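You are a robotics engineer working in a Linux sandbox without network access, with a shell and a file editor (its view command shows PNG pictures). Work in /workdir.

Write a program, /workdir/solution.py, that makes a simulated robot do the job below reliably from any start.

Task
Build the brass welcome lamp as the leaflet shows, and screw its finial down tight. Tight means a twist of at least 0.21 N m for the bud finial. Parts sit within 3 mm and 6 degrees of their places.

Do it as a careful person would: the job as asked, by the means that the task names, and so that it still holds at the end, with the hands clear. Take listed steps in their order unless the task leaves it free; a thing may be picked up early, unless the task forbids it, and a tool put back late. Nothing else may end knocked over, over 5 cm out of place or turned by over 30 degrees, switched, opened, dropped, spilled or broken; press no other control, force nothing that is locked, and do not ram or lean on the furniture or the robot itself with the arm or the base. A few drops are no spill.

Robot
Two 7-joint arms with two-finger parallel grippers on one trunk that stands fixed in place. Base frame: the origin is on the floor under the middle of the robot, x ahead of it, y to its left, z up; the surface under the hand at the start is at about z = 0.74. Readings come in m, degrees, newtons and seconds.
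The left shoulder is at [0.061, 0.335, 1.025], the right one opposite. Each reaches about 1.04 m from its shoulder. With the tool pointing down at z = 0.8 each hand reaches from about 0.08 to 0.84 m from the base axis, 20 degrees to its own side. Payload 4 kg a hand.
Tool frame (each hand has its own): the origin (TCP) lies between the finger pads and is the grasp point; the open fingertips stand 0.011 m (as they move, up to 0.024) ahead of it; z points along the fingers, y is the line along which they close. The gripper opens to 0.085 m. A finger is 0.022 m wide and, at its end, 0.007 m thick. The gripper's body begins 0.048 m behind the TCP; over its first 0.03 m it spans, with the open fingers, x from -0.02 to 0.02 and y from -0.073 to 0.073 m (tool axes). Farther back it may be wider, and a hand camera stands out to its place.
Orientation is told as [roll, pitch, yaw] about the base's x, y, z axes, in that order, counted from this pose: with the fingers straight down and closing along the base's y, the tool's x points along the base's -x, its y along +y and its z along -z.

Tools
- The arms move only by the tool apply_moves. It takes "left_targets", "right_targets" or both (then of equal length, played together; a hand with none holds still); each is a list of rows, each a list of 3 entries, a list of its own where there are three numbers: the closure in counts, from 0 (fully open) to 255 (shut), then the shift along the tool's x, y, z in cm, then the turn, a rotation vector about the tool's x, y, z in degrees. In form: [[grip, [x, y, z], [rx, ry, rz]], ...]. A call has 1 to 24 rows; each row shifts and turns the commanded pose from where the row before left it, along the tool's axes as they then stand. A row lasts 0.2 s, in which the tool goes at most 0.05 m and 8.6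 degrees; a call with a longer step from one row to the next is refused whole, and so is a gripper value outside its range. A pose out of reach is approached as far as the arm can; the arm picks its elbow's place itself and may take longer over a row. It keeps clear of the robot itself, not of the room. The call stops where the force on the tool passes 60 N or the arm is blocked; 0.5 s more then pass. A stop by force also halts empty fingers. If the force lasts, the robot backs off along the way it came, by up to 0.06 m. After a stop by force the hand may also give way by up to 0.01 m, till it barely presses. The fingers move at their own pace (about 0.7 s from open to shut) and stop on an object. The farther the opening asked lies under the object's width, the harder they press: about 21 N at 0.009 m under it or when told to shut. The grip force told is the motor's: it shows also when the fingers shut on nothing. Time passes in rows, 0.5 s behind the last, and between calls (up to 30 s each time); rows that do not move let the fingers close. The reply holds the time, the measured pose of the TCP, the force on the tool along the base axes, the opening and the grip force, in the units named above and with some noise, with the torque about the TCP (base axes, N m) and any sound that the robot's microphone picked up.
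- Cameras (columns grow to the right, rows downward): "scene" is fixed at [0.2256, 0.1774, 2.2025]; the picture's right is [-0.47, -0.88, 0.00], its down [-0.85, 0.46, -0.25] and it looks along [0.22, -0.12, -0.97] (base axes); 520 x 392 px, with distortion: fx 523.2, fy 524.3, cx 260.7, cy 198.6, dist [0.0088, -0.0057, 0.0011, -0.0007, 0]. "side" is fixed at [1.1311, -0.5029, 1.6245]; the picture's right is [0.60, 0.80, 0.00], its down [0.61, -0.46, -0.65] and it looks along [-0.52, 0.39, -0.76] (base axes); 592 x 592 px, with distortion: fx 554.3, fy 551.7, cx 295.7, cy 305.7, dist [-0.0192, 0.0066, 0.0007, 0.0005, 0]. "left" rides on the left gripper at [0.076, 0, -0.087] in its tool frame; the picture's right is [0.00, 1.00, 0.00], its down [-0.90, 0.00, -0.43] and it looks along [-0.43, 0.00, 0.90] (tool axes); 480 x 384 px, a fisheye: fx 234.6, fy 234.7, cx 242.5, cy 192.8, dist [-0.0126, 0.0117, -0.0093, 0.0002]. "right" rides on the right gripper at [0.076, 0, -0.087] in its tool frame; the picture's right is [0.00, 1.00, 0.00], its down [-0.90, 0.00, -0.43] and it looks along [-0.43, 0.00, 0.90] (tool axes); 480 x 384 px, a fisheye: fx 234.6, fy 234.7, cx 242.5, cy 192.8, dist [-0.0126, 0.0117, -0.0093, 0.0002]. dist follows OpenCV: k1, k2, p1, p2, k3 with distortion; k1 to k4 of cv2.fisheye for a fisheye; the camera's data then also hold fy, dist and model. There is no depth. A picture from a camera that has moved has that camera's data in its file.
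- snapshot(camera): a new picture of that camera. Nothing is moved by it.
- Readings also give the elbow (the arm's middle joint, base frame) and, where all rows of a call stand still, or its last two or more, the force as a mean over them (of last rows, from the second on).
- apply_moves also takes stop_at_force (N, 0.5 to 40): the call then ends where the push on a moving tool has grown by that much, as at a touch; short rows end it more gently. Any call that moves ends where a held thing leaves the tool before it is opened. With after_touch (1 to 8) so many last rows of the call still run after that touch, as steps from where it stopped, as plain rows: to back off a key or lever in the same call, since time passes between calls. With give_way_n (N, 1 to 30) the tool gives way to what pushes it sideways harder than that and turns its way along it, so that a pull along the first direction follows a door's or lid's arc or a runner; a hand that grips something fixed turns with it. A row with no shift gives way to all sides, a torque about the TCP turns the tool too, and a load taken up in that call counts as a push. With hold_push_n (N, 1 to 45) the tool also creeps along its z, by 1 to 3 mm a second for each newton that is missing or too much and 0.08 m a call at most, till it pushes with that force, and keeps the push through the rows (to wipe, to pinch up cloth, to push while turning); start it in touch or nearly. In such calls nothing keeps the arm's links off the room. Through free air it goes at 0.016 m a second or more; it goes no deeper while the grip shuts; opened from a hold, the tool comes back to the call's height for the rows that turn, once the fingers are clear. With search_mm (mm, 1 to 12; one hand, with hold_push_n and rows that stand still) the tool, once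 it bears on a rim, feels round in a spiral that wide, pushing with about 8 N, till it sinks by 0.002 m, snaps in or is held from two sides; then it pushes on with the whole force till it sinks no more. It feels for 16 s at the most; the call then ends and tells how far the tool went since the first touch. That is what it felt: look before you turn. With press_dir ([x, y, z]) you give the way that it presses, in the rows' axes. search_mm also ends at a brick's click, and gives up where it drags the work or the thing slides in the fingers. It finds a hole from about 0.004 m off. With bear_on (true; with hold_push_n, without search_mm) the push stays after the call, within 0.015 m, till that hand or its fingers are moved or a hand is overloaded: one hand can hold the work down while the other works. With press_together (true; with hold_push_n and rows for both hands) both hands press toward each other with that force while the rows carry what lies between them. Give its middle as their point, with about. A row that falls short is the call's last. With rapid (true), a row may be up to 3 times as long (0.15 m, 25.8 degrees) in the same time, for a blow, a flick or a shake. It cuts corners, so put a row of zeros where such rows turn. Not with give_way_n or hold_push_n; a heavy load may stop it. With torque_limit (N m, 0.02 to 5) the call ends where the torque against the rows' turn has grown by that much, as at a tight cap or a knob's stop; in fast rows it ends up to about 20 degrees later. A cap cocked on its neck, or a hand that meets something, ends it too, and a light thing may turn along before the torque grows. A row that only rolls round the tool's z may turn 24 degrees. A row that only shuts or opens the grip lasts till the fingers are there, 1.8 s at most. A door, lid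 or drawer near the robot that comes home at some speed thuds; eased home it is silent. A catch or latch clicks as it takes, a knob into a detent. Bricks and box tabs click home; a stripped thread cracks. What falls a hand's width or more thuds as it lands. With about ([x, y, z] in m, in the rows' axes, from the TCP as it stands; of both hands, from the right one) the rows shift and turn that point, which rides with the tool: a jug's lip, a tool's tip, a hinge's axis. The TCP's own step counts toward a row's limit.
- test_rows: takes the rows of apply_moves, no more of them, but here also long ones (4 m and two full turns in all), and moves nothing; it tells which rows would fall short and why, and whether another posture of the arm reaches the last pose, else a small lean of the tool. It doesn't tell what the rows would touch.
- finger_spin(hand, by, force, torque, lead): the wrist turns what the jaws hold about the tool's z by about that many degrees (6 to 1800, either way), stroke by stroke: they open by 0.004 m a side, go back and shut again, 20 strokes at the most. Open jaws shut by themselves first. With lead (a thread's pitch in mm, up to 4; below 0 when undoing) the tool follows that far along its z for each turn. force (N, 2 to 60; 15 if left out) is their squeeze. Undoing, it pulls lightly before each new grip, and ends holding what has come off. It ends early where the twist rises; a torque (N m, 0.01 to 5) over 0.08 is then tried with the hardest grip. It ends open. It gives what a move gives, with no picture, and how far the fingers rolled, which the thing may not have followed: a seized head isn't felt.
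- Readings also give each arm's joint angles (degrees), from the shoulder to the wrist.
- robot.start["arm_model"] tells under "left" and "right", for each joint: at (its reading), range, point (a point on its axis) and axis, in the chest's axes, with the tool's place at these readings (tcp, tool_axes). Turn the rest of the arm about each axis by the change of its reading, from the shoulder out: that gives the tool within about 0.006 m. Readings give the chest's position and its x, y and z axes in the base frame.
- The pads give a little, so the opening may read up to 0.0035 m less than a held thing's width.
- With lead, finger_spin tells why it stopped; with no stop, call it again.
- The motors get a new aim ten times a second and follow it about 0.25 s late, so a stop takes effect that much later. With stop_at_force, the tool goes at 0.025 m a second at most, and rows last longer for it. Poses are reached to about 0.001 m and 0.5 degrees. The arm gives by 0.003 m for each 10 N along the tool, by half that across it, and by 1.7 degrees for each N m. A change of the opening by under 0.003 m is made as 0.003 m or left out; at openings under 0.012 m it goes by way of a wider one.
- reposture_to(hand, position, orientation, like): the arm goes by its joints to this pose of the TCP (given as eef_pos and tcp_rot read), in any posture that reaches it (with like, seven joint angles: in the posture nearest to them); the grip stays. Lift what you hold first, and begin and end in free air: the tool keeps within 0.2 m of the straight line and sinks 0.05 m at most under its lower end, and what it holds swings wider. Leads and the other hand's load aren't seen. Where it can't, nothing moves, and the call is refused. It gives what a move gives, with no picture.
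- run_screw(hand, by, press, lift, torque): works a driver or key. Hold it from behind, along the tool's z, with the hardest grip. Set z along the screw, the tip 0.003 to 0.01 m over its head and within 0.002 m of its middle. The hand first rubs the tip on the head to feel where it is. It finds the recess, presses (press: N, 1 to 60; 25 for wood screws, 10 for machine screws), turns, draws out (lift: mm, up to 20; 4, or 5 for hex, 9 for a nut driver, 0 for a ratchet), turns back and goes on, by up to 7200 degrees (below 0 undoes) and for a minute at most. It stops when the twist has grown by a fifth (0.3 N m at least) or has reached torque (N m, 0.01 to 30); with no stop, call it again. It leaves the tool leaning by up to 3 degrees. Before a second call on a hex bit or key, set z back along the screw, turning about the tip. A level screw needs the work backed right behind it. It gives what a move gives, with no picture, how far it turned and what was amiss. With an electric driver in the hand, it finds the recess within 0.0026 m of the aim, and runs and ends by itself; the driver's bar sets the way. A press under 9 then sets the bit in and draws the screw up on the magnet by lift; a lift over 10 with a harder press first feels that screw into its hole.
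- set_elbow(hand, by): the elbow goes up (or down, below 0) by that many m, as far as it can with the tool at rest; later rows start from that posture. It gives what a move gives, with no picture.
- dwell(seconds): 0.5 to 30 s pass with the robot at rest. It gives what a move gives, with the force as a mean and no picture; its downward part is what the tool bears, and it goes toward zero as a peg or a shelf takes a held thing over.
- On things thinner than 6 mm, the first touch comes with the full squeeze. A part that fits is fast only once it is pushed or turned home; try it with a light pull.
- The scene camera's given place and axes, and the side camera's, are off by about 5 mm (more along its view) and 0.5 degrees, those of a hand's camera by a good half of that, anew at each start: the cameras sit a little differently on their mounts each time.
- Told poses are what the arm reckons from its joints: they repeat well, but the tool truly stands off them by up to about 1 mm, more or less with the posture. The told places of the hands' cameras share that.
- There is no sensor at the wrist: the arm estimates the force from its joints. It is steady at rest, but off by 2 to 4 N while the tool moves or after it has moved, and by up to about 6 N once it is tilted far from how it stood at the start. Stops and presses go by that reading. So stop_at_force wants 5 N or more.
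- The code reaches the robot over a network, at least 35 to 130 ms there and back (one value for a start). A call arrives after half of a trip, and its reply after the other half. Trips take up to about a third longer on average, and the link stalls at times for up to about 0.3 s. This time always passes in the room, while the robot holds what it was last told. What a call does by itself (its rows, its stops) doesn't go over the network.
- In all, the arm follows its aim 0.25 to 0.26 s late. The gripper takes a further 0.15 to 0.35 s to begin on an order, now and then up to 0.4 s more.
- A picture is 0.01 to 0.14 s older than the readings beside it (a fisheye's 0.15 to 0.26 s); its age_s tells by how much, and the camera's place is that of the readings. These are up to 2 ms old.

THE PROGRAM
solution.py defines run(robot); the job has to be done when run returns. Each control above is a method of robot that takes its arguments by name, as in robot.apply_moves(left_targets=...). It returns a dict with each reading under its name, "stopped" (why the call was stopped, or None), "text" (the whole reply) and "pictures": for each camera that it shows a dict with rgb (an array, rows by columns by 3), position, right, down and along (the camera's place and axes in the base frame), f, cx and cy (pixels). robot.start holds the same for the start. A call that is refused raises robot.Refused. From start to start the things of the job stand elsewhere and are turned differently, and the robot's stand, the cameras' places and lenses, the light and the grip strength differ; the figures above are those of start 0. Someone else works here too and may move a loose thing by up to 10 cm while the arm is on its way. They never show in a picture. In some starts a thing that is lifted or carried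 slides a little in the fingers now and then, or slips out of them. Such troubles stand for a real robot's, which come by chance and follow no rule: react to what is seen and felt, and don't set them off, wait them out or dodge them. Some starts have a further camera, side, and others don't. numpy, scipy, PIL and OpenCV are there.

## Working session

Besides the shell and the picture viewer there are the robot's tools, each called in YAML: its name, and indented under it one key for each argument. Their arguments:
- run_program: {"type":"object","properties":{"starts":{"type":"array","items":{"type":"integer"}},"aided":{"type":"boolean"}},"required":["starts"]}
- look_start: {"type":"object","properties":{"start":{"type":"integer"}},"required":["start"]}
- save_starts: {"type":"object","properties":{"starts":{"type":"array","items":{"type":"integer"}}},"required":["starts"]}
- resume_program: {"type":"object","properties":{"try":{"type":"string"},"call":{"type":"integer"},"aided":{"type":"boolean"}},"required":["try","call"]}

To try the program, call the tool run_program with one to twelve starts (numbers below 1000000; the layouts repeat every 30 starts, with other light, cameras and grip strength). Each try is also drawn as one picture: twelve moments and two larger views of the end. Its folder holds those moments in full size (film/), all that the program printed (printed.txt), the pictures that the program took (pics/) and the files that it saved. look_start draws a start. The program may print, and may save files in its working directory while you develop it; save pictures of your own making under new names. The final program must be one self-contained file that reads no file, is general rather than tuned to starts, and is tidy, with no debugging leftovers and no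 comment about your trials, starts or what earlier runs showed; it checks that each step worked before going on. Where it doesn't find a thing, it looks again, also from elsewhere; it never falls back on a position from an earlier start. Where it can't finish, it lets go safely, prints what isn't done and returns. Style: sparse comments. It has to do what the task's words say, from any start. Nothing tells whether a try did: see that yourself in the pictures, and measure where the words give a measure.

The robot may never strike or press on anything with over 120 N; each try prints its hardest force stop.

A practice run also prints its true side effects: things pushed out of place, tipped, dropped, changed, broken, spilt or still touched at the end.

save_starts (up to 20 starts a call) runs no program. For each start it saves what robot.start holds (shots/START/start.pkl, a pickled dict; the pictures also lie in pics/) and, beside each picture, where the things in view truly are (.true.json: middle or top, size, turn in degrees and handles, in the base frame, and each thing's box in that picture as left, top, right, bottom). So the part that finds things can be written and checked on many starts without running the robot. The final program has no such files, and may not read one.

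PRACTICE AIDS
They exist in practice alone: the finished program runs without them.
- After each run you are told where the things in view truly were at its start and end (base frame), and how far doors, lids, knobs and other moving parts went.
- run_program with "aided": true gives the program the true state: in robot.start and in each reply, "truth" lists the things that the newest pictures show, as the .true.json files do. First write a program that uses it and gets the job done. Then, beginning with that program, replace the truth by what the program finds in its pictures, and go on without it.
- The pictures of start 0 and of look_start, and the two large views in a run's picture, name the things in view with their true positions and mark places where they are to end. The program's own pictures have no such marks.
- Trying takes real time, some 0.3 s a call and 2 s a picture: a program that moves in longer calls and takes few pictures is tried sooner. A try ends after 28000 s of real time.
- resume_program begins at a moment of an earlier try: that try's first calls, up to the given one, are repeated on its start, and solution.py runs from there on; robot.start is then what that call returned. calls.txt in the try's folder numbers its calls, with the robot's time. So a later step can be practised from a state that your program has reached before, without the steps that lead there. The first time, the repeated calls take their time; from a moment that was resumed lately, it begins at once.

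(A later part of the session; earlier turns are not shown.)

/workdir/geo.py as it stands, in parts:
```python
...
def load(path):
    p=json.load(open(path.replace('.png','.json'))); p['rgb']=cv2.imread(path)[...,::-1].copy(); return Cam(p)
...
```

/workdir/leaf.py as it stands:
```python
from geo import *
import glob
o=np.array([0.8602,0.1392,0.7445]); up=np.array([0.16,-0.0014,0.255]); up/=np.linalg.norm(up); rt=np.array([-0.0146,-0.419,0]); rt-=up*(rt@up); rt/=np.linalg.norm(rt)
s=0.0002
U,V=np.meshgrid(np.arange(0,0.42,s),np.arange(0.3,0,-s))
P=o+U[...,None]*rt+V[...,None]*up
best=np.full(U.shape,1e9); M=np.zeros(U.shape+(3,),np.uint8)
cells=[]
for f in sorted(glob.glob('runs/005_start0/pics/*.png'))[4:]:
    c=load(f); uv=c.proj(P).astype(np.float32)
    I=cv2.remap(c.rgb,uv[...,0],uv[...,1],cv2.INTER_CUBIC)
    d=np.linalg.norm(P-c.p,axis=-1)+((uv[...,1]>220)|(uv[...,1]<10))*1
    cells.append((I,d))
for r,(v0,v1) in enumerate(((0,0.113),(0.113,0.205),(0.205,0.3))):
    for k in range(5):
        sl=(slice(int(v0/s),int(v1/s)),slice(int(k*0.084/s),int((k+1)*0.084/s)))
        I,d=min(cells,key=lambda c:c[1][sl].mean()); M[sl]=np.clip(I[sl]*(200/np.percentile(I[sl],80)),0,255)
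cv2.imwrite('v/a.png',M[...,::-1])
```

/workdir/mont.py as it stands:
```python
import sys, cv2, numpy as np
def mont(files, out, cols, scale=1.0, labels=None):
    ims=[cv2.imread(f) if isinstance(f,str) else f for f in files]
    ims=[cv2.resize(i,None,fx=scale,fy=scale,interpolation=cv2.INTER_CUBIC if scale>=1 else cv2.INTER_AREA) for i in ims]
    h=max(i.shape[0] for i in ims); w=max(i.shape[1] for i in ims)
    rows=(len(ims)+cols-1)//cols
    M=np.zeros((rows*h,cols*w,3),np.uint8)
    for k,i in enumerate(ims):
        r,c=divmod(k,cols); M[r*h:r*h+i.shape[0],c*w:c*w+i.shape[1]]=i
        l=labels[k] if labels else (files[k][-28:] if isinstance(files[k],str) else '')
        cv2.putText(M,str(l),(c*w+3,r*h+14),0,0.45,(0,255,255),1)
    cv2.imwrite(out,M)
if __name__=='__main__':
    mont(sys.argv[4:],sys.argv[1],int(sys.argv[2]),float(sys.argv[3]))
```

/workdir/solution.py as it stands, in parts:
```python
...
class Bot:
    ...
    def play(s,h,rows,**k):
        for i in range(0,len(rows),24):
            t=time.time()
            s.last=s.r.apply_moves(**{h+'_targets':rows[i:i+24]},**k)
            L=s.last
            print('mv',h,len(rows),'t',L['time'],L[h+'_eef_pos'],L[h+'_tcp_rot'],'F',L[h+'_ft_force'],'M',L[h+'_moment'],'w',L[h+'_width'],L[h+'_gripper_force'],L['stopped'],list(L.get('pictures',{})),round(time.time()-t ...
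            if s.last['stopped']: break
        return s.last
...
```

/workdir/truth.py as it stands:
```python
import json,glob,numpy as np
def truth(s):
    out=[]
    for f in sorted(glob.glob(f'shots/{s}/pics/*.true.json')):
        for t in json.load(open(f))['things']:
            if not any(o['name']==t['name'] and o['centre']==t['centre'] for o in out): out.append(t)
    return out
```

```bash
cd /workdir; python3 leaf.py; python3 -c "
import cv2
i=cv2.imread('v/a.png'); cv2.imwrite('v/leaflet.png',cv2.resize(i,None,fx=0.6,fy=0.6,interpolation=cv2.INTER_AREA))"; python3 - <<'E'
import json
print(json.dumps(json.load(open('/workdir/shots/0/pics/000_side.true.json')))[:2500])
E
ls shots/0/pics; python3 - <<'E'
import pickle
s=pickle.load(open('/workdir/shots/0/start.pkl','rb'))
print(s.keys()); print(s['arm_model']); print({k:v for k,v in s['pictures']['left'].items() if k!='rgb'})
E
```

```text
{"time_s": 0.0, "things": [{"name": "lamp foot", "centre": [0.683, -0.118, 0.858], "size": [0.132, 0.132, 0.236], "yaw": 89.0, "tilt": 0, "foot_top_z": [0.74, 0.976], "box": [282, 287, 352, 402]}, {"name": "bell sleeve", "centre": [0.716, 0.008, 0.758], "size": [0.046, 0.044, 0.035], "yaw": 82.0, "tilt": 0, "foot_top_z": [0.74, 0.775], "box": [367, 334, 391, 360]}, {"name": "large drip dish", "centre": [0.654, 0.178, 0.749], "size": [0.142, 0.142, 0.018], "yaw": -70.0, "tilt": 0, "foot_top_z": [0.74, 0.758], "box": [385, 264, 455, 315]}, {"name": "ball sleeve", "centre": [0.564, -0.039, 0.76], "size": [0.039, 0.037, 0.04], "yaw": -37.0, "tilt": 0, "foot_top_z": [0.74, 0.78], "box": [302, 296, 319, 318]}, {"name": "arm hub", "centre": [0.559, 0.363, 0.752], "size": [0.078, 0.078, 0.025], "yaw": -52.0, "tilt": 0, "foot_top_z": [0.74, 0.765], "box": [429, 217, 465, 244]}, {"name":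 "lamp arm", "centre": [0.447, -0.259, 0.75], "size": [0.08, 0.022, 0.038], "yaw": 179.0, "tilt": 16, "foot_top_z": [0.721, 0.78], "box": [176, 311, 200, 338]}, {"name": "oil cup", "centre": [0.798, 0.048, 0.753], "size": [0.039, 0.037, 0.026], "yaw": -26.0, "tilt": 0, "foot_top_z": [0.74, 0.766], "box": [415, 352, 436, 373]}, {"name": "lamp arm", "centre": [0.69, -0.394, 0.75], "size": [0.08, 0.022, 0.038], "yaw": -22.0, "tilt": 16, "foot_top_z": [0.721, 0.78], "box": [185, 429, 201, 476]}, {"name": "oil cup", "centre": [0.637, -0.233, 0.753], "size": [0.039, 0.037, 0.026], "yaw": 130.0, "tilt": 0, "foot_top_z": [0.74, 0.766], "box": [242, 370, 264, 391]}, {"name": "lamp arm", "centre": [0.439, -0.356, 0.75], "size": [0.08, 0.022, 0.038], "yaw": 125.0, "tilt": 16, "foot_top_z": [0.721, 0.78], "box": [131, 329, 157, 365]}, {"name": "oil cup", "centre": [0.646, -0.311, 0.753], "size": [0.039, 0.037, 0.026], "yaw": -49.0, "tilt": 0, "foot_top_z": [0.74, 0.766], "box": [208, 395, 230, 417]}, {"name": "lamp arm", "centre": [0.55, -0.517, 0.75], "size": [0.08, 0.022, 0.038], "yaw": -101.0, "tilt": 16, "foot_top_z": [0.721, 0.78], "box": [65, 418, 115, 446]}, {"name": "oil cup", "centre": [0.72, -0.308, 0.753], "size": [0.039, 0.037, 0.026], "yaw": -68.0, "tilt": 0, "foot_top_z": [0.74, 0.766], "box": [231, 424, 255, 446]}, {"name": "lamp arm", "centre": [0.539, -0.322, 0.756], "size": [0.08, 0.022, 0.038], "yaw": -77.0, "tilt": 16, "foot_top_z": [0.727, 0.786], "box": [166, 352, 202, 387]}, {"name": "oil cup", "centre": [0.795, -0.256, 0.753], "size": [0.039, 0.037, 0.026], "yaw": 114.0, 
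000_left.json
000_left.png
000_left.true.json
000_right.json
000_right.png
000_right.true.json
000_scene.json
000_scene.png
000_scene.true.json
000_side.json
000_side.png
000_side.true.json
dict_keys(['stopped', 'text', 'time', 'left_eef_pos', 'left_tcp_rot', 'left_ft_force', 'left_moment', 'left_width', 'left_gripper_force', 'left_joint angles', 'left_elbow', 'right_eef_pos', 'right_tcp_rot', 'right_ft_force', 'right_moment', 'right_width', 'right_gripper_force', 'right_joint angles', 'right_elbow', 'chest position', 'chest axes', 'pictures', 'arm_model'])
{'left': {'at': [11.63, 21.84, -28.06, 78.7, 10.17, 81.95, 140.65], 'range': [[-175.0, 175.0], [-126.0, 126.0], [-175.0, 175.0], [2.0, 145.0], [-175.0, 175.0], [-117.0, 117.0], [-175.0, 175.0]], 'point': [[0.06, 0.33, -0.1284], [0.0611, 0.3353, 0.0], [0.139, 0.3257, 0.1953], [0.2119, 0.305, 0.3917], [0.3675, 0.1691, 0.3636], [0.4484, 0.1024, 0.3487], [0.4483, 0.1022, 0.1813]], 'axis': [[0.0, 0.0, -1.0], [0.2016, 0.9795, 0.0], [0.3645, -0.075, 0.9282], [0.6055, 0.7764, -0.175], [0.7652, -0.6284, -0.1402], [0.6346, 0.7728, -0.0002], [-0.0002, -0.0001, -1.0]], 'slides': [False, False, False, False, False, False, False], 'tcp': [0.4483, 0.1022, 0.0392], 'tool_axes': [[-1.0, 0.0008, 0.0002], [0.0008, 1.0, -0.0001], [-0.0002, -0.0001, -1.0]]}, 'right': {'at': [39.57, 27.25, 69.76, 82.51, -25.52, 87.55, -150.98], 'range': [[-175.0, 175.0], [-126.0, 126.0], [-175.0, 175.0], [2.0, 145.0], [-175.0, 175.0], [-117.0, 117.0], [-175.0, 175.0]], 'point': [[0.06, -0.33, -0.1284], [0.0634, -0.3341, 0.0], [0.1418, -0.2777, 0.187], [0.2187, -0.2112, 0.3713], [0.4035, -0.3072, 0.36], [0.4961, -0.3584, 0.3556], [0.4965, -0.3583, 0.1882]], 'axis': [[0.0, 0.0, 1.0], [-0.637, 0.7709, 0.0], [-0.353, -0.2917, -0.889], [0.4227, 0.7979, -0.4297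], [-0.8736, 0.4849, 0.0412], [0.4854, 0.8743, 0.0008], [-0.0017, 0.0, 1.0]], 'slides': [False, False, False, False, False, False, False], 'tcp': [0.4967, -0.3583, 0.0461], 'tool_axes': [[-1.0, 0.0004, -0.0017], [0.0004, 1.0, 0.0], [0.0017, 0.0, -1.0]]}}
{'position': array([0.3716, 0.1013, 1.1509]), 'right': array([2.1e-03, 1.0e+00, 3.0e-04]), 'down': array([ 0.9032, -0.002 ,  0.4293]), 'along': array([ 4.293e-01, -6.000e-04, -9.032e-01]), 'f': 234.6, 'cx': 242.5, 'cy': 192.8, 'fy': 234.7, 'dist': array([-0.0126,  0.0117, -0.0093,  0.0002]), 'model': 'fisheye', 'age_s': 0.176}
```

View /workdir/v/leaflet.png

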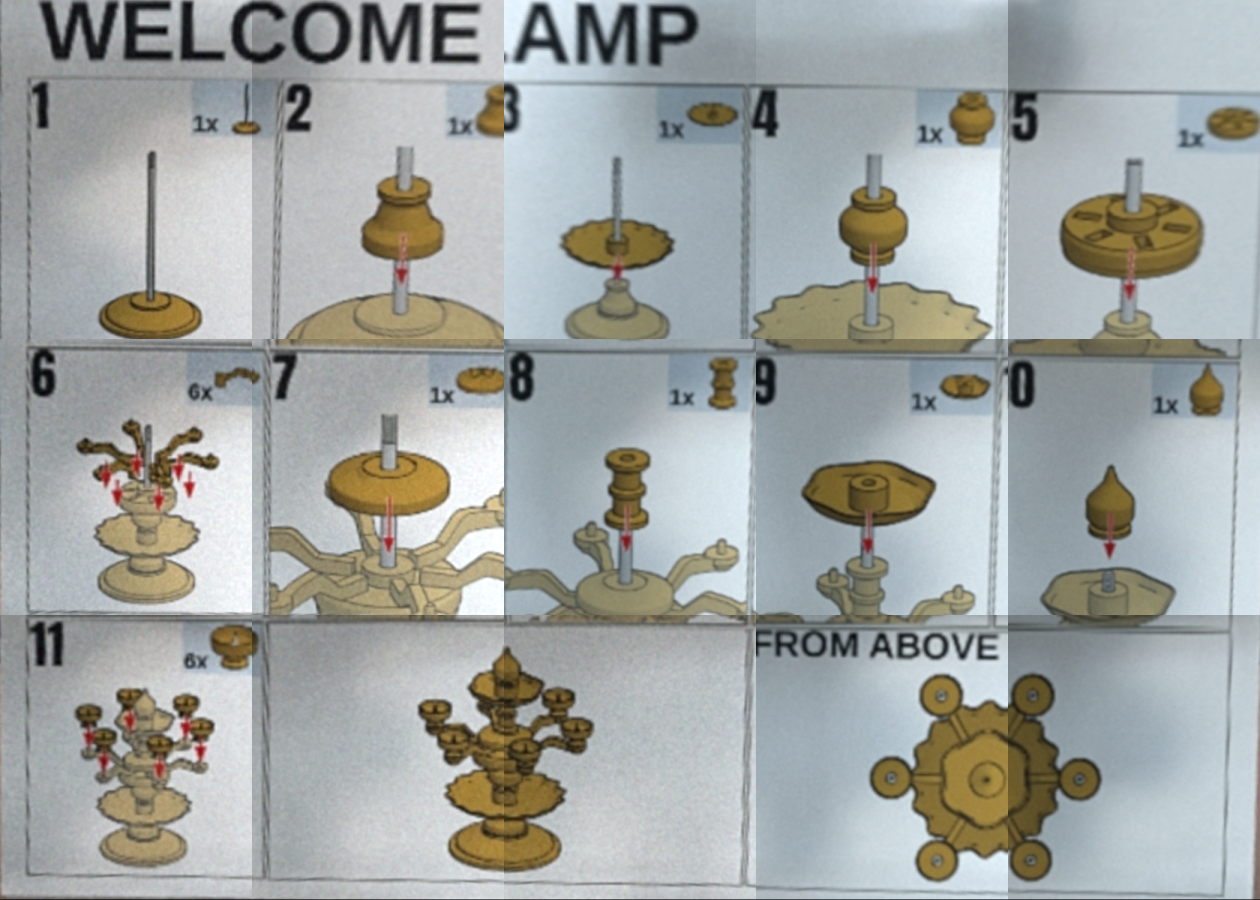

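```bash
cd /workdir; cat > xbase.py <<'E'
import numpy as np, cv2, math, time, pickle
from scipy.spatial.transform import Rotation as Rot
R0=np.diag([-1.,1.,-1.])
LOG=open('log.txt','w')
def log(*a):
    print(*a,file=LOG); LOG.flush()
def rpy(r,p,y): return Rot.from_euler('xyz',[r,p,y],degrees=True).as_matrix()@R0
def Rz(a): return Rot.from_euler('z',a,degrees=True).as_matrix()
def swing_twist(R):
    z=-R[:,2]; ax=np.cross([0,0,1],z); s=np.linalg.norm(ax); v=ax/(s+1e-12)*math.atan2(s,z[2])
    M=Rot.from_rotvec(-v).as_matrix()@R@R0
    return v,math.degrees(math.atan2(M[1,0],M[0,0]))
class H:
    def __init__(s,robot,name):
        s.r=robot; s.n=name; s.last=robot.start; s.g=0; s.p,s.R=s.meas(); s.sh=np.array([0.06,0.33 if name=='left' else -0.33,1.025])
        az=s.az(s.p); q7=s.last[name+'_joint angles'][6]; a7=q7 if name=='left' else -q7
        y=swing_twist(s.R)[1]; s.yaw=y+360*round((az+180-a7-y)/360)
    def az(s,p): return math.degrees(math.atan2(p[1]-s.sh[1],p[0]-s.sh[0]))
    def meas(s): return np.array(s.last[s.n+'_eef_pos']), rpy(*s.last[s.n+'_tcp_rot'])
    def rd(s,k): return s.last[s.n+'_'+k]
    def rep(s,tag=''):
        p,R=s.meas()
        log(tag,s.n[0],'t',s.last['time'],'p',p,'e',((p-s.p)*1000).round(1),np.degrees(Rot.from_matrix(R@s.R.T).as_rotvec()).round(1),'F',s.rd('ft_force'),'M',s.rd('moment'),'w',s.rd('width'),s.rd('gripper_force'),'q',np.round(s.rd('joint angles')).astype(int),s.last['stopped'] or '')
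        ex=[l for l in s.last['text'].split('\n') if not l.startswith(('left','right','chest','time','truth')) and l.strip() and 'centre' not in l]
        if ex: log('    ',' | '.join(ex)[:600])
    def go(s,p,R=None,step=0.045,turn=8.0,still=0,tag='',**k):
        p=np.array(p,float); R=s.R if R is None else R
        v0,_=swing_twist(s.R); v1,y1=swing_twist(R)
        mid=s.az(p-R[:,2]*0.31)+180
        y1=y1+360*round(((s.yaw if abs((y1-s.yaw+180)%360-180)<3 else mid)-y1)/360)
        n=max(1,math.ceil(np.linalg.norm(p-s.p)/step),math.ceil((abs(y1-s.yaw)+np.degrees(np.linalg.norm(v1-v0)))/turn))
        P=[(s.p+(p-s.p)*i/n,Rot.from_rotvec(v0+(v1-v0)*i/n).as_matrix()@Rz(s.yaw+(y1-s.yaw)*i/n)@R0) for i in range(n+1)]
        rows=[[s.g,(a[1].T@(b[0]-a[0])*100).tolist(),np.degrees(Rot.from_matrix(a[1].T@b[1]).as_rotvec()).tolist()] for a,b in zip(P,P[1:])]+[[s.g,[0,0,0],[0,0,0]]]*still
        s.p,s.R,s.yaw=p,R,y1
        for i in range(0,len(rows),24):
            s.last=s.r.apply_moves(**{s.n+'_targets':rows[i:i+24]},**k)
            if s.last['stopped']: break
        s.rep(tag)
        if s.last['stopped'] or 'hold_push_n' in k or 'give_way_n' in k: s.sync()
        return s.last
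    def sync(s):
        s.p,s.R=s.meas(); y=swing_twist(s.R)[1]; s.yaw=y+360*round((s.yaw-y)/360)
    def by(s,d,**k): return s.go(s.p+np.array(d),**k)
    def grip(s,w):
        s.g=int(round(255*(1-w/0.0853))); s.last=s.r.apply_moves(**{s.n+'_targets':[[s.g,[0,0,0],[0,0,0]]]}); s.rep('grip')
    def push(s,f,n=2,**k):
        s.last=s.r.apply_moves(**{s.n+'_targets':[[s.g,[0,0,0],[0,0,0]]]*n},hold_push_n=f,press_dir=(s.R.T@[0,0,-1]).tolist(),**k); s.rep('push'); s.sync()
    def snap(s): return s.r.snapshot(camera=s.n)['pictures'][s.n]
    def dwell(s,t=1): s.last=s.r.dwell(seconds=t); s.rep('dwell')
E
cat > ex2.py <<'E'
def run(robot):
    L=H(robot,'left'); R=H(robot,'right')
    L.go([0.35,0.5,1.1],rpy(0,0,120))
    R.go([0.5,-0.3,1.1],rpy(0,0,90))
    G=rpy(0,-35,60); f=np.array([0.683,-0.118,0.90])
    a=G[:,2]
    R.go(f-a*0.12,G); R.grip(0.04); R.go(f-a*0.012,G,still=2); R.snap(); R.grip(0); R.dwell()
    R.by([0,0,0.06],step=0.01); R.dwell(); R.snap(); robot.snapshot(camera='side')
    d=np.array([0.53-0.683,0.09+0.118,0]); R.by(d,step=0.02); R.dwell(); R.snap()
    R.by([0,0,-0.05],step=0.01); R.by([0,0,-0.02],step=0.002,stop_at_force=6); R.dwell(); R.grip(0.04); R.go(R.p-a*0.1); R.snap()
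    R.go([0.4,-0.45,1.1],rpy(0,0,90))
    robot.snapshot(camera='side')
E
cat xbase.py ex2.py > solution.py
```

```text
(no output)
```

run_program:
  starts: [0]
  aided: true

```text
start 0: the program ran to its end; ended at 38 s after 23 calls; force stops 0; side effects: none; picture: runs/010_start0/film.png
truly, at the start (base frame, m): lamp foot middle [0.683, -0.118, 0.858], turned 89.0 degrees; bell sleeve middle [0.716, 0.008, 0.758], turned 82.0 degrees; large drip dish middle [0.654, 0.178, 0.749], turned -70.0 degrees; ball sleeve middle [0.564, -0.039, 0.76], turned -37.0 degrees; arm hub middle [0.559, 0.363, 0.752], turned -52.0 degrees; lamp arm middle [0.447, -0.259, 0.75], turned 179.0 degrees; oil cup middle [0.798, 0.048, 0.753], turned -26.0 degrees; lamp arm middle [0.69, -0.394, 0.75], turned -22.0 degrees; oil cup middle [0.637, -0.233, 0.753], turned 130.0 degrees; lamp arm middle [0.439, -0.356, 0.75], turned 125.0 degrees; oil cup middle [0.646, -0.311, 0.753], turned -49.0 degrees; lamp arm middle [0.55, -0.517, 0.75], turned -101.0 degrees; oil cup middle [0.72, -0.308, 0.753], turned -68.0 degrees; lamp arm middle [0.539, -0.322, 0.756], turned -77.0 degrees; oil cup middle [0.795, -0.256, 0.753], turned 114.0 degrees; lamp arm middle [0.707, -0.539, 0.75], turned 78.0 degrees
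truly, at the end (base frame, m): lamp foot middle [0.613, -0.045, 0.858], turned 74.0 degrees; bell sleeve middle [0.716, 0.008, 0.758], turned 82.0 degrees; large drip dish middle [0.654, 0.178, 0.749], turned -70.0 degrees; ball sleeve middle [0.532, -0.018, 0.76], turned 0.0 degrees; arm hub middle [0.559, 0.363, 0.752], turned -52.0 degrees; lamp arm middle [0.447, -0.259, 0.75], turned 179.0 degrees; oil cup middle [0.798, 0.048, 0.753], turned -26.0 degrees; lamp arm middle [0.69, -0.394, 0.75], turned -22.0 degrees; oil cup middle [0.637, -0.233, 0.753], turned 130.0 degrees; lamp arm middle [0.439, -0.356, 0.75], turned 125.0 degrees; oil cup middle [0.646, -0.311, 0.753], turned -49.0 degrees; lamp arm middle [0.55, -0.517, 0.75], turned -101.0 degrees; oil cup middle [0.72, -0.308, 0.753], turned -68.0 degrees; lamp arm middle [0.539, -0.322, 0.756], turned -77.0 degrees; oil cup middle [0.795, -0.256, 0.753], turned 114.0 degrees; lamp arm middle [0.707, -0.539, 0.75], turned 78.0 degrees
```

```bash
cd /workdir; ls runs/010_start0 runs/010_start0/pics; cat runs/010_start0/log.txt | cut -c1-330
```

```text
runs/010_start0:
calls.txt
film
film.png
log.txt
pics
printed.txt
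solution.py

runs/010_start0/pics:
000_left.json
000_left.png
000_right.json
000_right.png
000_scene.json
000_scene.png
000_side.json
000_side.png
008_right.json
008_right.png
014_right.json
014_right.png
015_side.json
015_side.png
019_right.json
019_right.png
026_right.json
026_right.png
029_side.json
029_side.png
 l t 3.8 p [0.3487 0.4998 1.1007] e [-1.3 -0.2  0.7] [-0.1  0.2  0.1] F [0.2, -0.3, -1.0] M [0.12, 0.01, -0.06] w 0.0853 0.1 q [-25   3   6  93   0  84  91] 
 r t 6.9 p [ 0.4999 -0.2999  1.0997] e [-0.1  0.1 -0.3] [0.  0.2 0. ] F [0.5, 0.5, -0.6] M [0.01, 0.05, -0.13] w 0.0853 0.1 q [ 34  21  46  76 -14  89 -80] 
 r t 9.5 p [ 0.6485 -0.1781  0.9976] e [-0.1 -0.5 -0.7] [-0.1  0.2  0.1] F [0.5, 4.2, -0.3] M [-0.31, 0.04, -0.19] w 0.0853 0.1 q [ 22  34  37  85 -59  66 -86] 
grip r t 11.1 p [ 0.6485 -0.1779  0.9981] e [-0.1 -0.3 -0.2] [-0.1  0.1 -0. ] F [0.6, 3.9, -0.3] M [-0.28, 0.04, -0.18] w 0.04 0.1 q [ 22  34  37  86 -59  66 -86] 
 r t 12.7 p [ 0.6796 -0.1239  0.9092] e [ 0.   0.1 -0.6] [-0.2  0.1  0.1] F [1.2, 4.1, -0.4] M [-0.38, 0.18, -0.1] w 0.04 0.3 q [ 25  44  33  85 -68  57 -82] 
grip r t 14.3 p [ 0.6795 -0.1239  0.9095] e [-0.1  0.1 -0.3] [-0.1  0.   0.1] F [1.2, 4.3, -0.6] M [-0.37, 0.15, -0.06] w 0.008 20.4 q [ 25  44  33  85 -68  57 -82] 
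dwell r t 15.9 p [ 0.6795 -0.1239  0.9095] e [-0.1  0.1 -0.3] [-0.1  0.   0.1] F [0.8, 4.2, -0.2] M [-0.33, 0.2, -0.04] w 0.008 20.5 q [ 25  44  33  85 -68  57 -82] 
 r t 17.8 p [ 0.6785 -0.1243  0.9645] e [-1.1 -0.3 -5.3] [-0.3  0.5  0.1] F [-1.4, 1.6, -10.9] M [0.27, -0.31, -0.16] w 0.0075 22.6 q [ 26  40  36  81 -62  62 -90] 
dwell r t 19.4 p [ 0.6788 -0.1245  0.968 ] e [-0.8 -0.5 -1.8] [-0.   0.1 -0. ] F [-0.1, 2.4, -12.1] M [-0.2, 0.13, -0.11] w 0.008 20.6 q [ 26  40  36  81 -62  62 -90] 
 r t 22.9 p [0.5297 0.0802 0.9701] e [ 3.1 -3.8  0.3] [ 0.1 -0.2 -0.1] F [1.5, 3.2, -1.0] M [-0.13, 0.13, 0.02] w 0.0 16.5 q [  58   30   36   97  -60   40 -109] stopped in row 13 (right hand): the held thing left the tool; the commanded pose is now the measured one
     stopped in row 13 (right hand): the held thing left the tool; the commanded pose is now the measured one
dwell r t 24.5 p [0.5294 0.0802 0.9699] e [-0.3  0.  -0.2] [-0.   0.2  0.1] F [0.5, 4.6, 0.3] M [-0.39, 0.05, -0.14] w 0.0 16.2 q [  58   31   36   97  -60   40 -109] 
 r t 26.5 p [0.5296 0.0801 0.9202] e [-0.1 -0.1  0.1] [-0.   0.2  0.1] F [-0.4, 2.7, 1.4] M [-0.33, 0.11, -0.05] w 0.0 16.3 q [ 54  34  30 100 -68  34 -99] 
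 r t 29.4 p [0.5301 0.0808 0.9001] e [0.4 0.6 0. ] [-0.   0.2  0.1] F [0.0, 3.1, 1.6] M [-0.32, 0.13, 0.0] w 0.0 16.0 q [ 52  36  28 101 -72  32 -95] 
dwell r t 31.0 p [0.5301 0.0808 0.9003] e [0.4 0.6 0.2] [-0.   0.2  0.1] F [0.0, 3.1, 1.4] M [-0.31, 0.11, 0.0] w 0.0 16.2 q [ 52  36  28 101 -72  32 -95] 
grip r t 32.4 p [0.5301 0.0808 0.9003] e [0.4 0.6 0.2] [-0.   0.2  0.1] F [0.0, 3.0, 1.4] M [-0.29, 0.13, 0.01] w 0.04 0.0 q [ 52  36  28 101 -72  32 -95] 
 r t 33.6 p [0.5008 0.0312 0.9826] e [-0.2  0.7  0.6] [0.2 0.1 0.1] F [1.0, 3.2, 0.8] M [-0.31, 0.17, -0.31] w 0.04 0.1 q [  56   23   35  105  -58   38 -105] 
 r t 37.6 p [ 0.4009 -0.449   1.1002] e [0.9 1.  0.2] [ 0.1  0.3 -0.2] F [0.7, -0.5, 0.6] M [0.16, 0.28, 0.02] w 0.04 0.0 q [ 30   9  59  91  -8  85 -61] 
```

View /workdir/runs/010_start0/film.png

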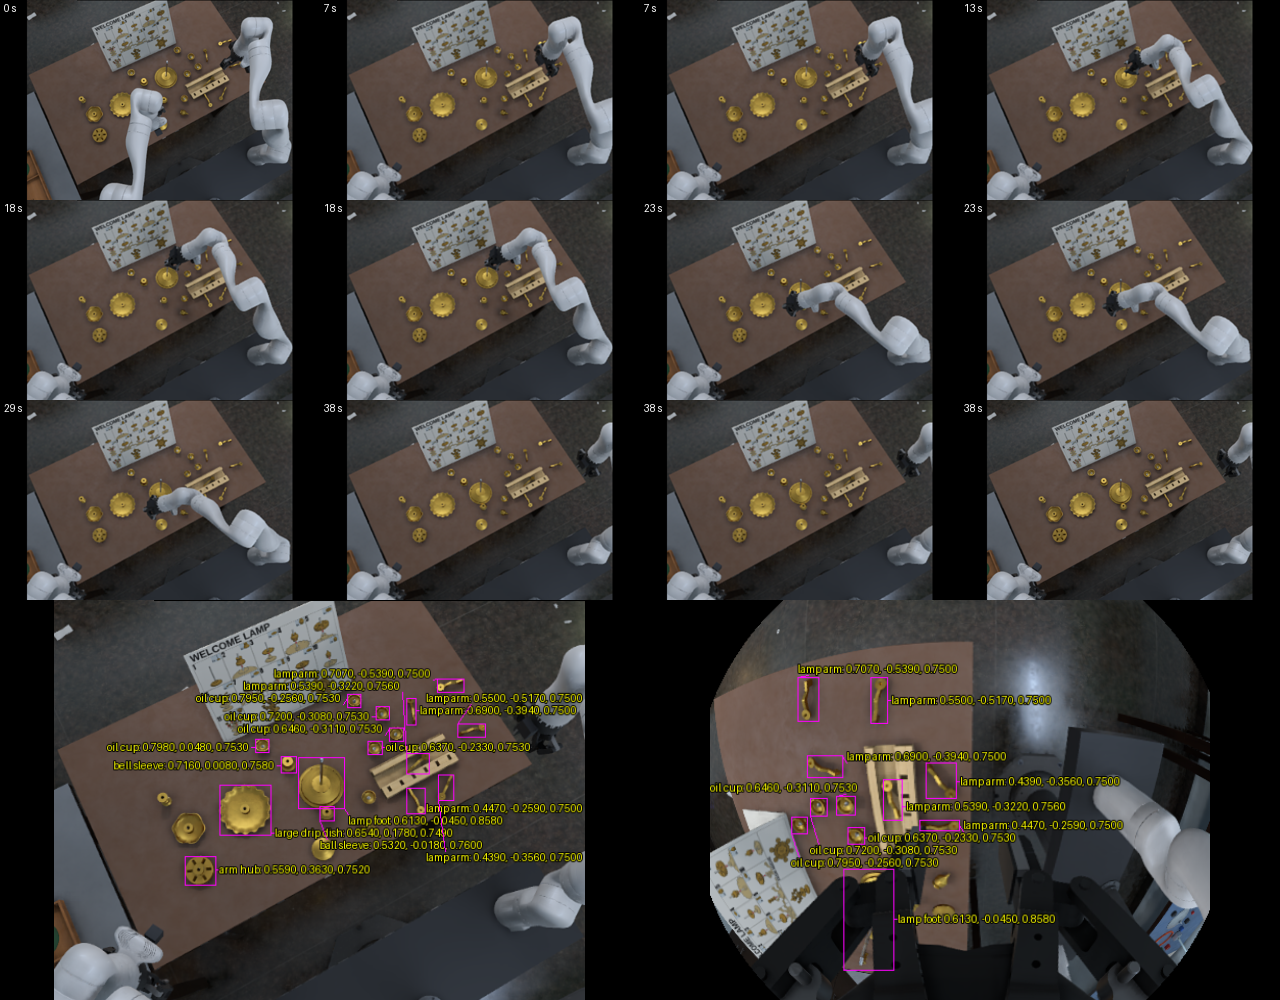

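```bash
cd /workdir; python3 mont.py v/a.png 2 1.2 runs/010_start0/pics/{008_right,014_right,015_side,019_right}.png; cat runs/010_start0/calls.txt | cut -c1-200 | head -40
```

```text
1 3.8 s apply_moves
2 6.9 s apply_moves
3 9.5 s apply_moves
4 11.1 s apply_moves
5 12.7 s apply_moves
6 12.9 s snapshot
7 14.3 s apply_moves
8 15.9 s dwell
9 17.8 s apply_moves
10 19.4 s dwell
11 19.6 s snapshot
12 19.7 s snapshot
13 22.9 s apply_moves
14 24.5 s dwell
15 24.7 s snapshot
16 26.5 s apply_moves
17 29.4 s apply_moves
18 31.0 s dwell
19 32.4 s apply_moves
20 33.6 s apply_moves
21 33.8 s snapshot
22 37.6 s apply_moves
23 37.7 s snapshot
```

View /workdir/v/a.png

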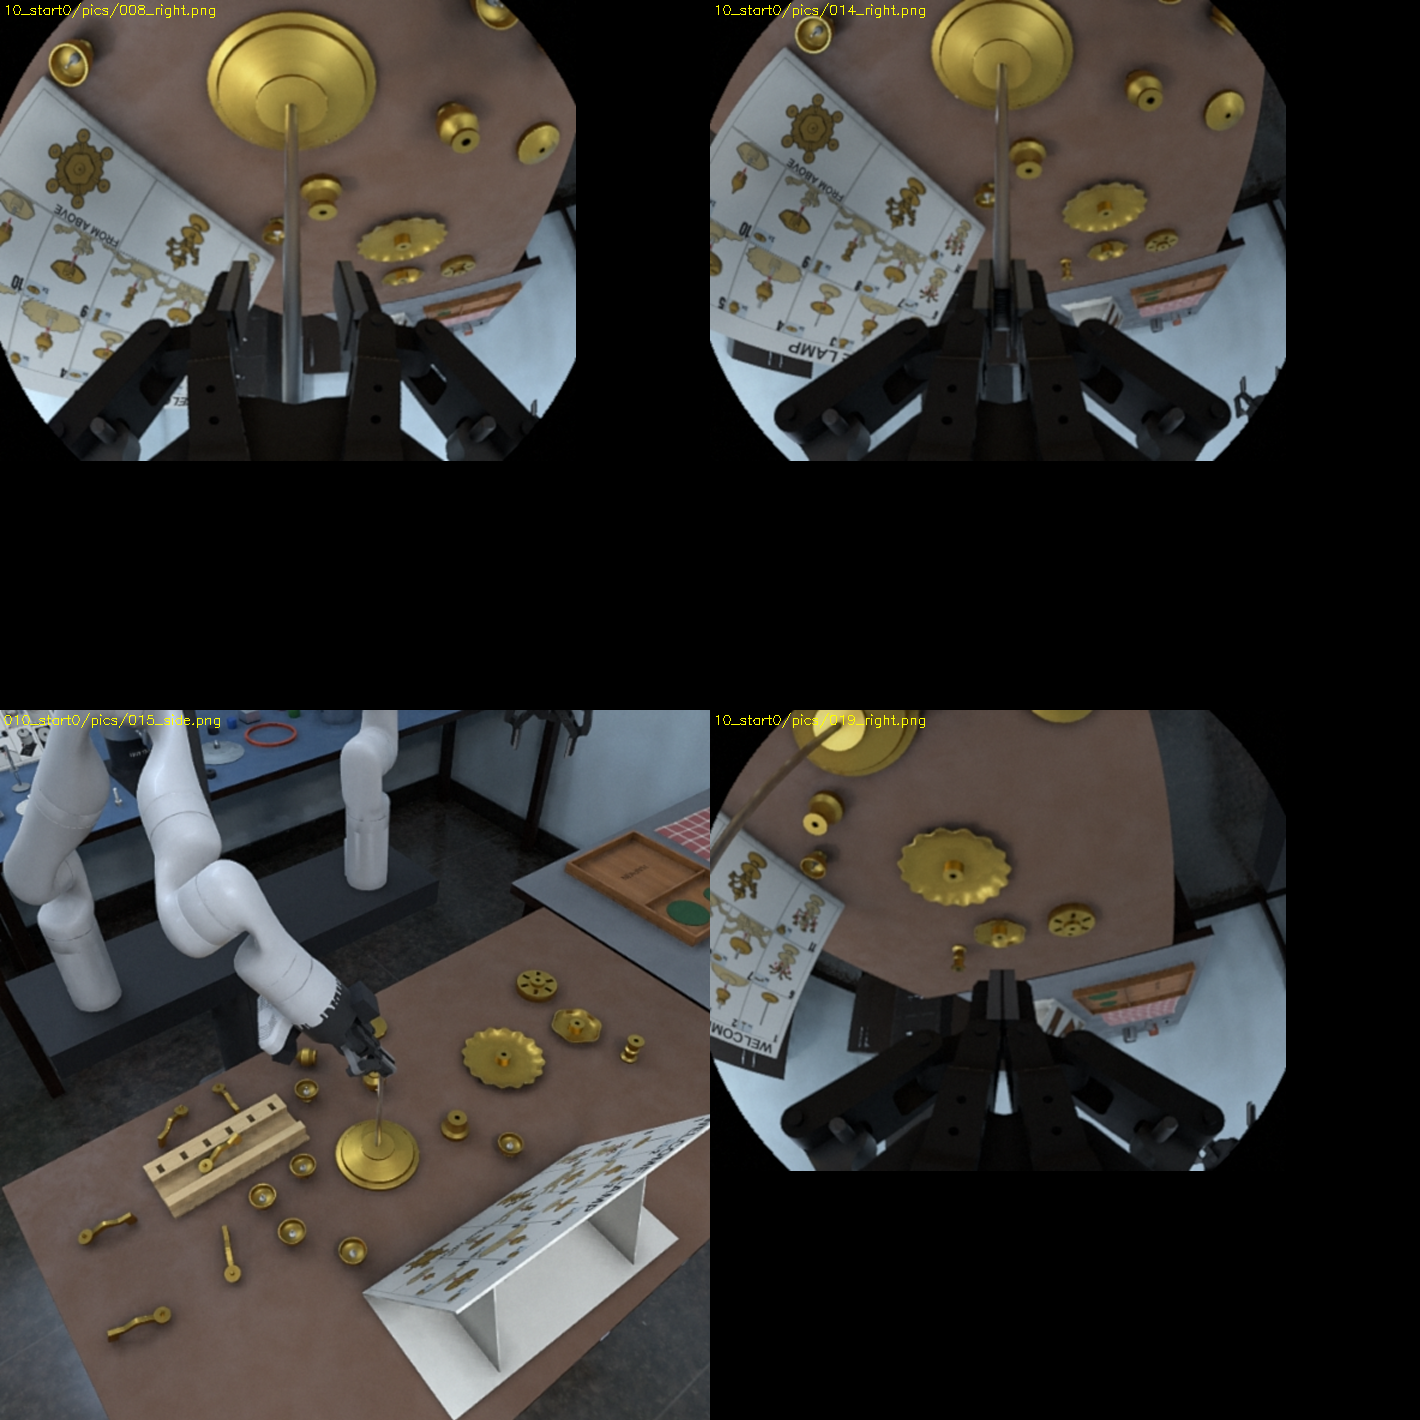

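```bash
cd /workdir
python3 - <<'E'
import pickle,numpy as np
from truth import truth
for s in range(30):
    st=pickle.load(open(f'shots/{s}/start.pkl','rb')); T=truth(s)
    f=np.array([t for t in T if t['name']=='lamp foot'][0]['centre'][:2])
    d=min(np.hypot(*(f-[0.06,y])) for y in (0.33,-0.33))
    nn=sorted(np.hypot(*(f-t['centre'][:2])) for t in T if t['name']!='lamp foot')[0]
    far=max(min(np.hypot(*(np.array(t['centre'][:2])-[0.06,y])) for y in (0.33,-0.33)) for t in T)
    print(s,f,round(d,3),round(nn,3),round(far,2),st['left_eef_pos'],st['left_tcp_rot'],np.round(st['left_joint angles']).astype(int),st['right_eef_pos'],np.round(st['right_joint angles']).astype(int),st['chest position'])
E
```

```text
0 [ 0.683 -0.118] 0.658 0.124 0.79 [0.4485, 0.1021, 1.064] [0.0, 0.0, -0.1] [ 12  22 -28  79  10  82 141] [0.4966, -0.3584, 1.071] [  40   27   70   82  -26   88 -151] [0.0001, 0.0, 1.0249]
1 [ 0.602 -0.087] 0.594 0.132 0.72 [0.5332, 0.1042, 1.0229] [0.0, 0.0, 0.0] [  9  34 -30  68  17  82 142] [0.5443, -0.3116, 0.9855] [-31  40 -61  82  35  79 149] [0.0, 0.0, 1.0247]
2 [0.653 0.005] 0.676 0.16 0.74 [0.5306, 0.1185, 1.0129] [0.0, 0.0, 0.0] [  6  34 -32  72  18  80 142] [0.4845, -0.2477, 1.0609] [-29  30 -65  82  27  85 144] [-0.0001, 0.0002, 1.0246]
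3 [0.688 0.062] 0.683 0.156 0.7 [0.5087, 0.191, 1.0026] [0.0, -0.1, 0.0] [ -9  30 -42  83  20  75 145] [0.4776, -0.2588, 1.0196] [-33  33 -71  89  32  80 140] [-0.0, -0.0001, 1.0248]
4 [0.514 0.159] 0.485 0.146 0.71 [0.4732, 0.2658, 1.0545] [0.0, 0.0, -0.1] [-31  26 -61  86  23  82 150] [0.5288, -0.1279, 1.0058] [  1  34 -39  74  22  79 140] [-0.0, -0.0001, 1.0246]
5 [ 0.556 -0.013] 0.589 0.108 0.67 [0.456, 0.0555, 0.9943] [0.0, 0.0, 0.1] [ 19  28 -24  82  12  72 135] [0.4301, -0.3324, 1.0732] [121 -39  78  94  39  94 137] [0.0001, -0.0002, 1.0248]
6 [0.583 0.062] 0.588 0.105 0.72 [0.5124, 0.1802, 1.0343] [0.0, 0.1, 0.0] [-11  32 -50  77  24  82 142] [0.4338, -0.1516, 1.088] [ -4  18 -42  81  12  85 143] [-0.0001, -0.0001, 1.0246]
7 [ 0.567 -0.007] 0.601 0.124 0.65 [0.4564, 0.0562, 0.9988] [0.0, 0.0, 0.0] [ 22  27 -20  82  10  73 137] [0.5062, -0.3708, 1.003] [  28   26   51   90  -21   74 -154] [0.0, 0.0, 1.0248]
8 [0.499 0.047] 0.522 0.135 0.76 [0.4786, 0.2577, 0.9975] [0.0, 0.0, 0.0] [ -9  21 -26  93   9  69 161] [0.4339, -0.1526, 1.0718] [ -5  19 -42  84  13  82 142] [-0.0, 0.0, 1.0248]
9 [ 0.584 -0.004] 0.617 0.113 0.78 [0.4983, 0.217, 1.0185] [0.0, -0.1, 0.0] [-26  40 -74  84  38  85 132] [0.4384, -0.1402, 1.0624] [  0  19 -37  84  12  80 142] [-0.0001, -0.0001, 1.0248]
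10 [ 0.511 -0.142] 0.489 0.1 0.78 [0.5377, 0.0776, 1.0496] [0.0, 0.0, 0.0] [ 15  35 -26  60  15  88 142] [0.461, -0.2876, 1.0649] [-42  34 -82  86  34  89 140] [0.0, -0.0, 1.0248]
11 [0.645 0.048] 0.649 0.116 0.75 [0.4239, 0.1765, 1.0655] [0.1, 0.0, -0.1] [  3  14 -26  89   6  79 151] [0.4376, -0.1416, 1.0811] [  0  19 -38  81  12  84 142] [0.0001, -0.0001, 1.0248]
12 [0.563 0.135] 0.539 0.126 0.76 [0.4701, 0.2725, 1.0701] [0.0, 0.0, 0.0] [ -8  16 -22  85   6  81 166] [0.4368, -0.1427, 1.0944] [  4  18 -32  79   9  86 145] [-0.0, -0.0001, 1.0249]
13 [ 0.642 -0.077] 0.635 0.117 0.81 [0.4413, 0.1295, 1.0551] [-0.2, 0.1, 0.4] [ -2  22 -43  84  15  80 138] [0.4607, -0.2892, 1.0917] [-42  30 -78  82  29  91 145] [-0.0, 0.0001, 1.0247]
14 [0.676 0.024] 0.688 0.114 0.89 [0.4986, 0.216, 1.025] [-0.1, 0.0, 0.0] [ -8  24 -33  84  14  76 153] [0.5056, -0.1997, 1.0425] [-14  30 -51  79  23  82 144] [0.0002, 0.0, 1.0249]
15 [0.603 0.026] 0.622 0.134 0.72 [0.5198, 0.1586, 1.0319] [0.0, 0.0, 0.0] [  0  30 -35  75  17  80 146] [0.5042, -0.2022, 1.0243] [-15  31 -52  82  24  79 143] [0.0001, 0.0, 1.0249]
16 [ 0.601 -0.045] 0.611 0.137 0.7 [0.3734, 0.0458, 1.0511] [-0.1, 0.0, -0.1] [ 24  18 -25  86   8  78 130] [0.5485, -0.3044, 0.9965] [-30  40 -61  80  34  81 149] [0.0001, 0.0, 1.0247]
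17 [0.63 0.03] 0.644 0.121 0.75 [0.5525, 0.2973, 0.9886] [-0.1, 0.0, 0.0] [-24  36 -49  80  27  76 154] [0.4375, -0.1405, 1.083] [ -2  20 -40  81  13  84 141] [-0.0, -0.0001, 1.0249]
18 [0.579 0.104] 0.566 0.133 0.8 [0.4942, 0.2263, 1.0144] [0.0, 0.0, 0.0] [-21  30 -54  86  24  77 144] [0.4885, -0.2395, 1.0298] [-23  27 -54  86  22  78 148] [0.0001, 0.0, 1.0247]
19 [0.655 0.11 ] 0.634 0.117 0.74 [0.4852, 0.2451, 1.0596] [0.0, 0.0, 0.0] [-20  24 -47  82  17  82 153] [0.524, -0.1434, 1.0175] [ -1  33 -40  75  21  80 142] [0.0, 0.0001, 1.0247]
20 [0.526 0.055] 0.541 0.144 0.68 [0.4652, 0.2814, 1.0151] [0.0, -0.1, 0.0] [-35  27 -62  93  24  75 149] [0.4204, -0.1864, 1.0677] [-15  16 -48  89  12  80 146] [0.0, 0.0, 1.0247]
21 [0.509 0.045] 0.532 0.126 0.77 [0.4343, 0.1513, 1.0515] [0.0, 0.0, 0.0] [  0  18 -36  87  11  78 144] [0.4133, -0.2015, 1.0966] [-31  21 -72  86  20  87 139] [-0.0001, -0.0001, 1.0248]
22 [0.63 0.08] 0.622 0.118 0.77 [0.4179, 0.1913, 1.0922] [0.0, 0.0, 0.0] [-25  20 -65  86  18  86 140] [0.5054, -0.2006, 1.0029] [-16  32 -53  84  26  76 141] [-0.0, -0.0, 1.0249]
23 [0.602 0.097] 0.59 0.139 0.73 [0.4616, 0.2873, 1.0448] [0.2, 0.0, -0.1] [-39  27 -68  90  26  81 148] [0.4396, -0.1348, 1.0487] [  1  21 -38  85  13  78 141] [0.0, 0.0, 1.0247]
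24 [0.472 0.051] 0.498 0.125 0.71 [0.4331, 0.1548, 1.0777] [0.0, 0.0, -0.1] [ -1  17 -36  84  10  82 145] [0.478, -0.2597, 1.0669] [-34  33 -75  83  31  88 141] [-0.0001, 0.0001, 1.0246]
25 [0.577 0.075] 0.576 0.139 0.71 [0.5047, 0.1985, 1.0118] [0.0, 0.1, 0.0] [-10  28 -41  83  19  76 147] [0.4406, -0.1309, 1.0705] [  0  21 -41  81  14  83 140] [0.0, 0.0, 1.0249]
26 [ 0.68 -0.02] 0.693 0.119 0.8 [0.4307, 0.1615, 1.0769] [0.0, 0.0, 0.0] [ -1  16 -34  85   9  82 147] [0.5059, -0.1992, 1.0253] [-15  31 -52  81  25  80 142] [0.0, 0.0001, 1.0248]
27 [0.63  0.056] 0.632 0.152 0.78 [0.4839, 0.2462, 1.0286] [0.1, 0.2, -0.3] [-20  25 -47  87  18  77 152] [0.5131, -0.1778, 1.0101] [ -8  32 -45  80  22  78 143] [-0.0, -0.0, 1.0248]
28 [0.486 0.11 ] 0.479 0.135 0.78 [0.485, 0.2443, 1.0602] [0.0, 0.0, 0.0] [-18  23 -44  82  16  82 154] [0.4404, -0.1317, 1.0573] [  2  21 -37  84  12  80 141] [0.0, -0.0001, 1.0248]
29 [ 0.744 -0.004] 0.758 0.175 0.79 [0.4721, 0.27, 1.0204] [0.1, -0.1, 0.0] [-35  31 -69  91  30  79 143] [0.5022, -0.208, 1.0187] [-18  32 -56  83  26  79 141] [0.0001, -0.0, 1.0248]
```

```bash
cd /workdir; cat > ex3.py <<'E'
def run(robot):
    L=H(robot,'left'); R=H(robot,'right')
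    for h in (L,R): h.go([h.p[0]-0.02,h.p[1],max(h.p[2],1.06)])
    for h,sg in ((R,-1),(L,1)):
        h.go([0.36,0.5*sg,1.12],rpy(0,0,180-90*sg))
        if h.rd('joint angles')[1]<0:
            h.last=robot.reposture_to(hand=h.n,position=list(h.p),orientation=[0,0,180-90*sg],like=[-25,10,0,90,0,85,120]); h.rep('repost'); h.sync()
    for h,sg in ((L,1),(R,-1)):
        for x,yaw,ys in ((0.42,180-90*sg,(0.526,0.376,0.226,0.076)),(0.62,180+90*sg,(0.076,0.226,0.376,0.526))):
            for y in ys:
                h.go([x,y*sg,1.03],rpy(0,0,yaw),still=2); h.snap()
        h.go([0.36,0.5*sg,1.12],rpy(0,0,180))
E
cat xbase.py ex3.py > solution.py
```

```text
(no output)
```

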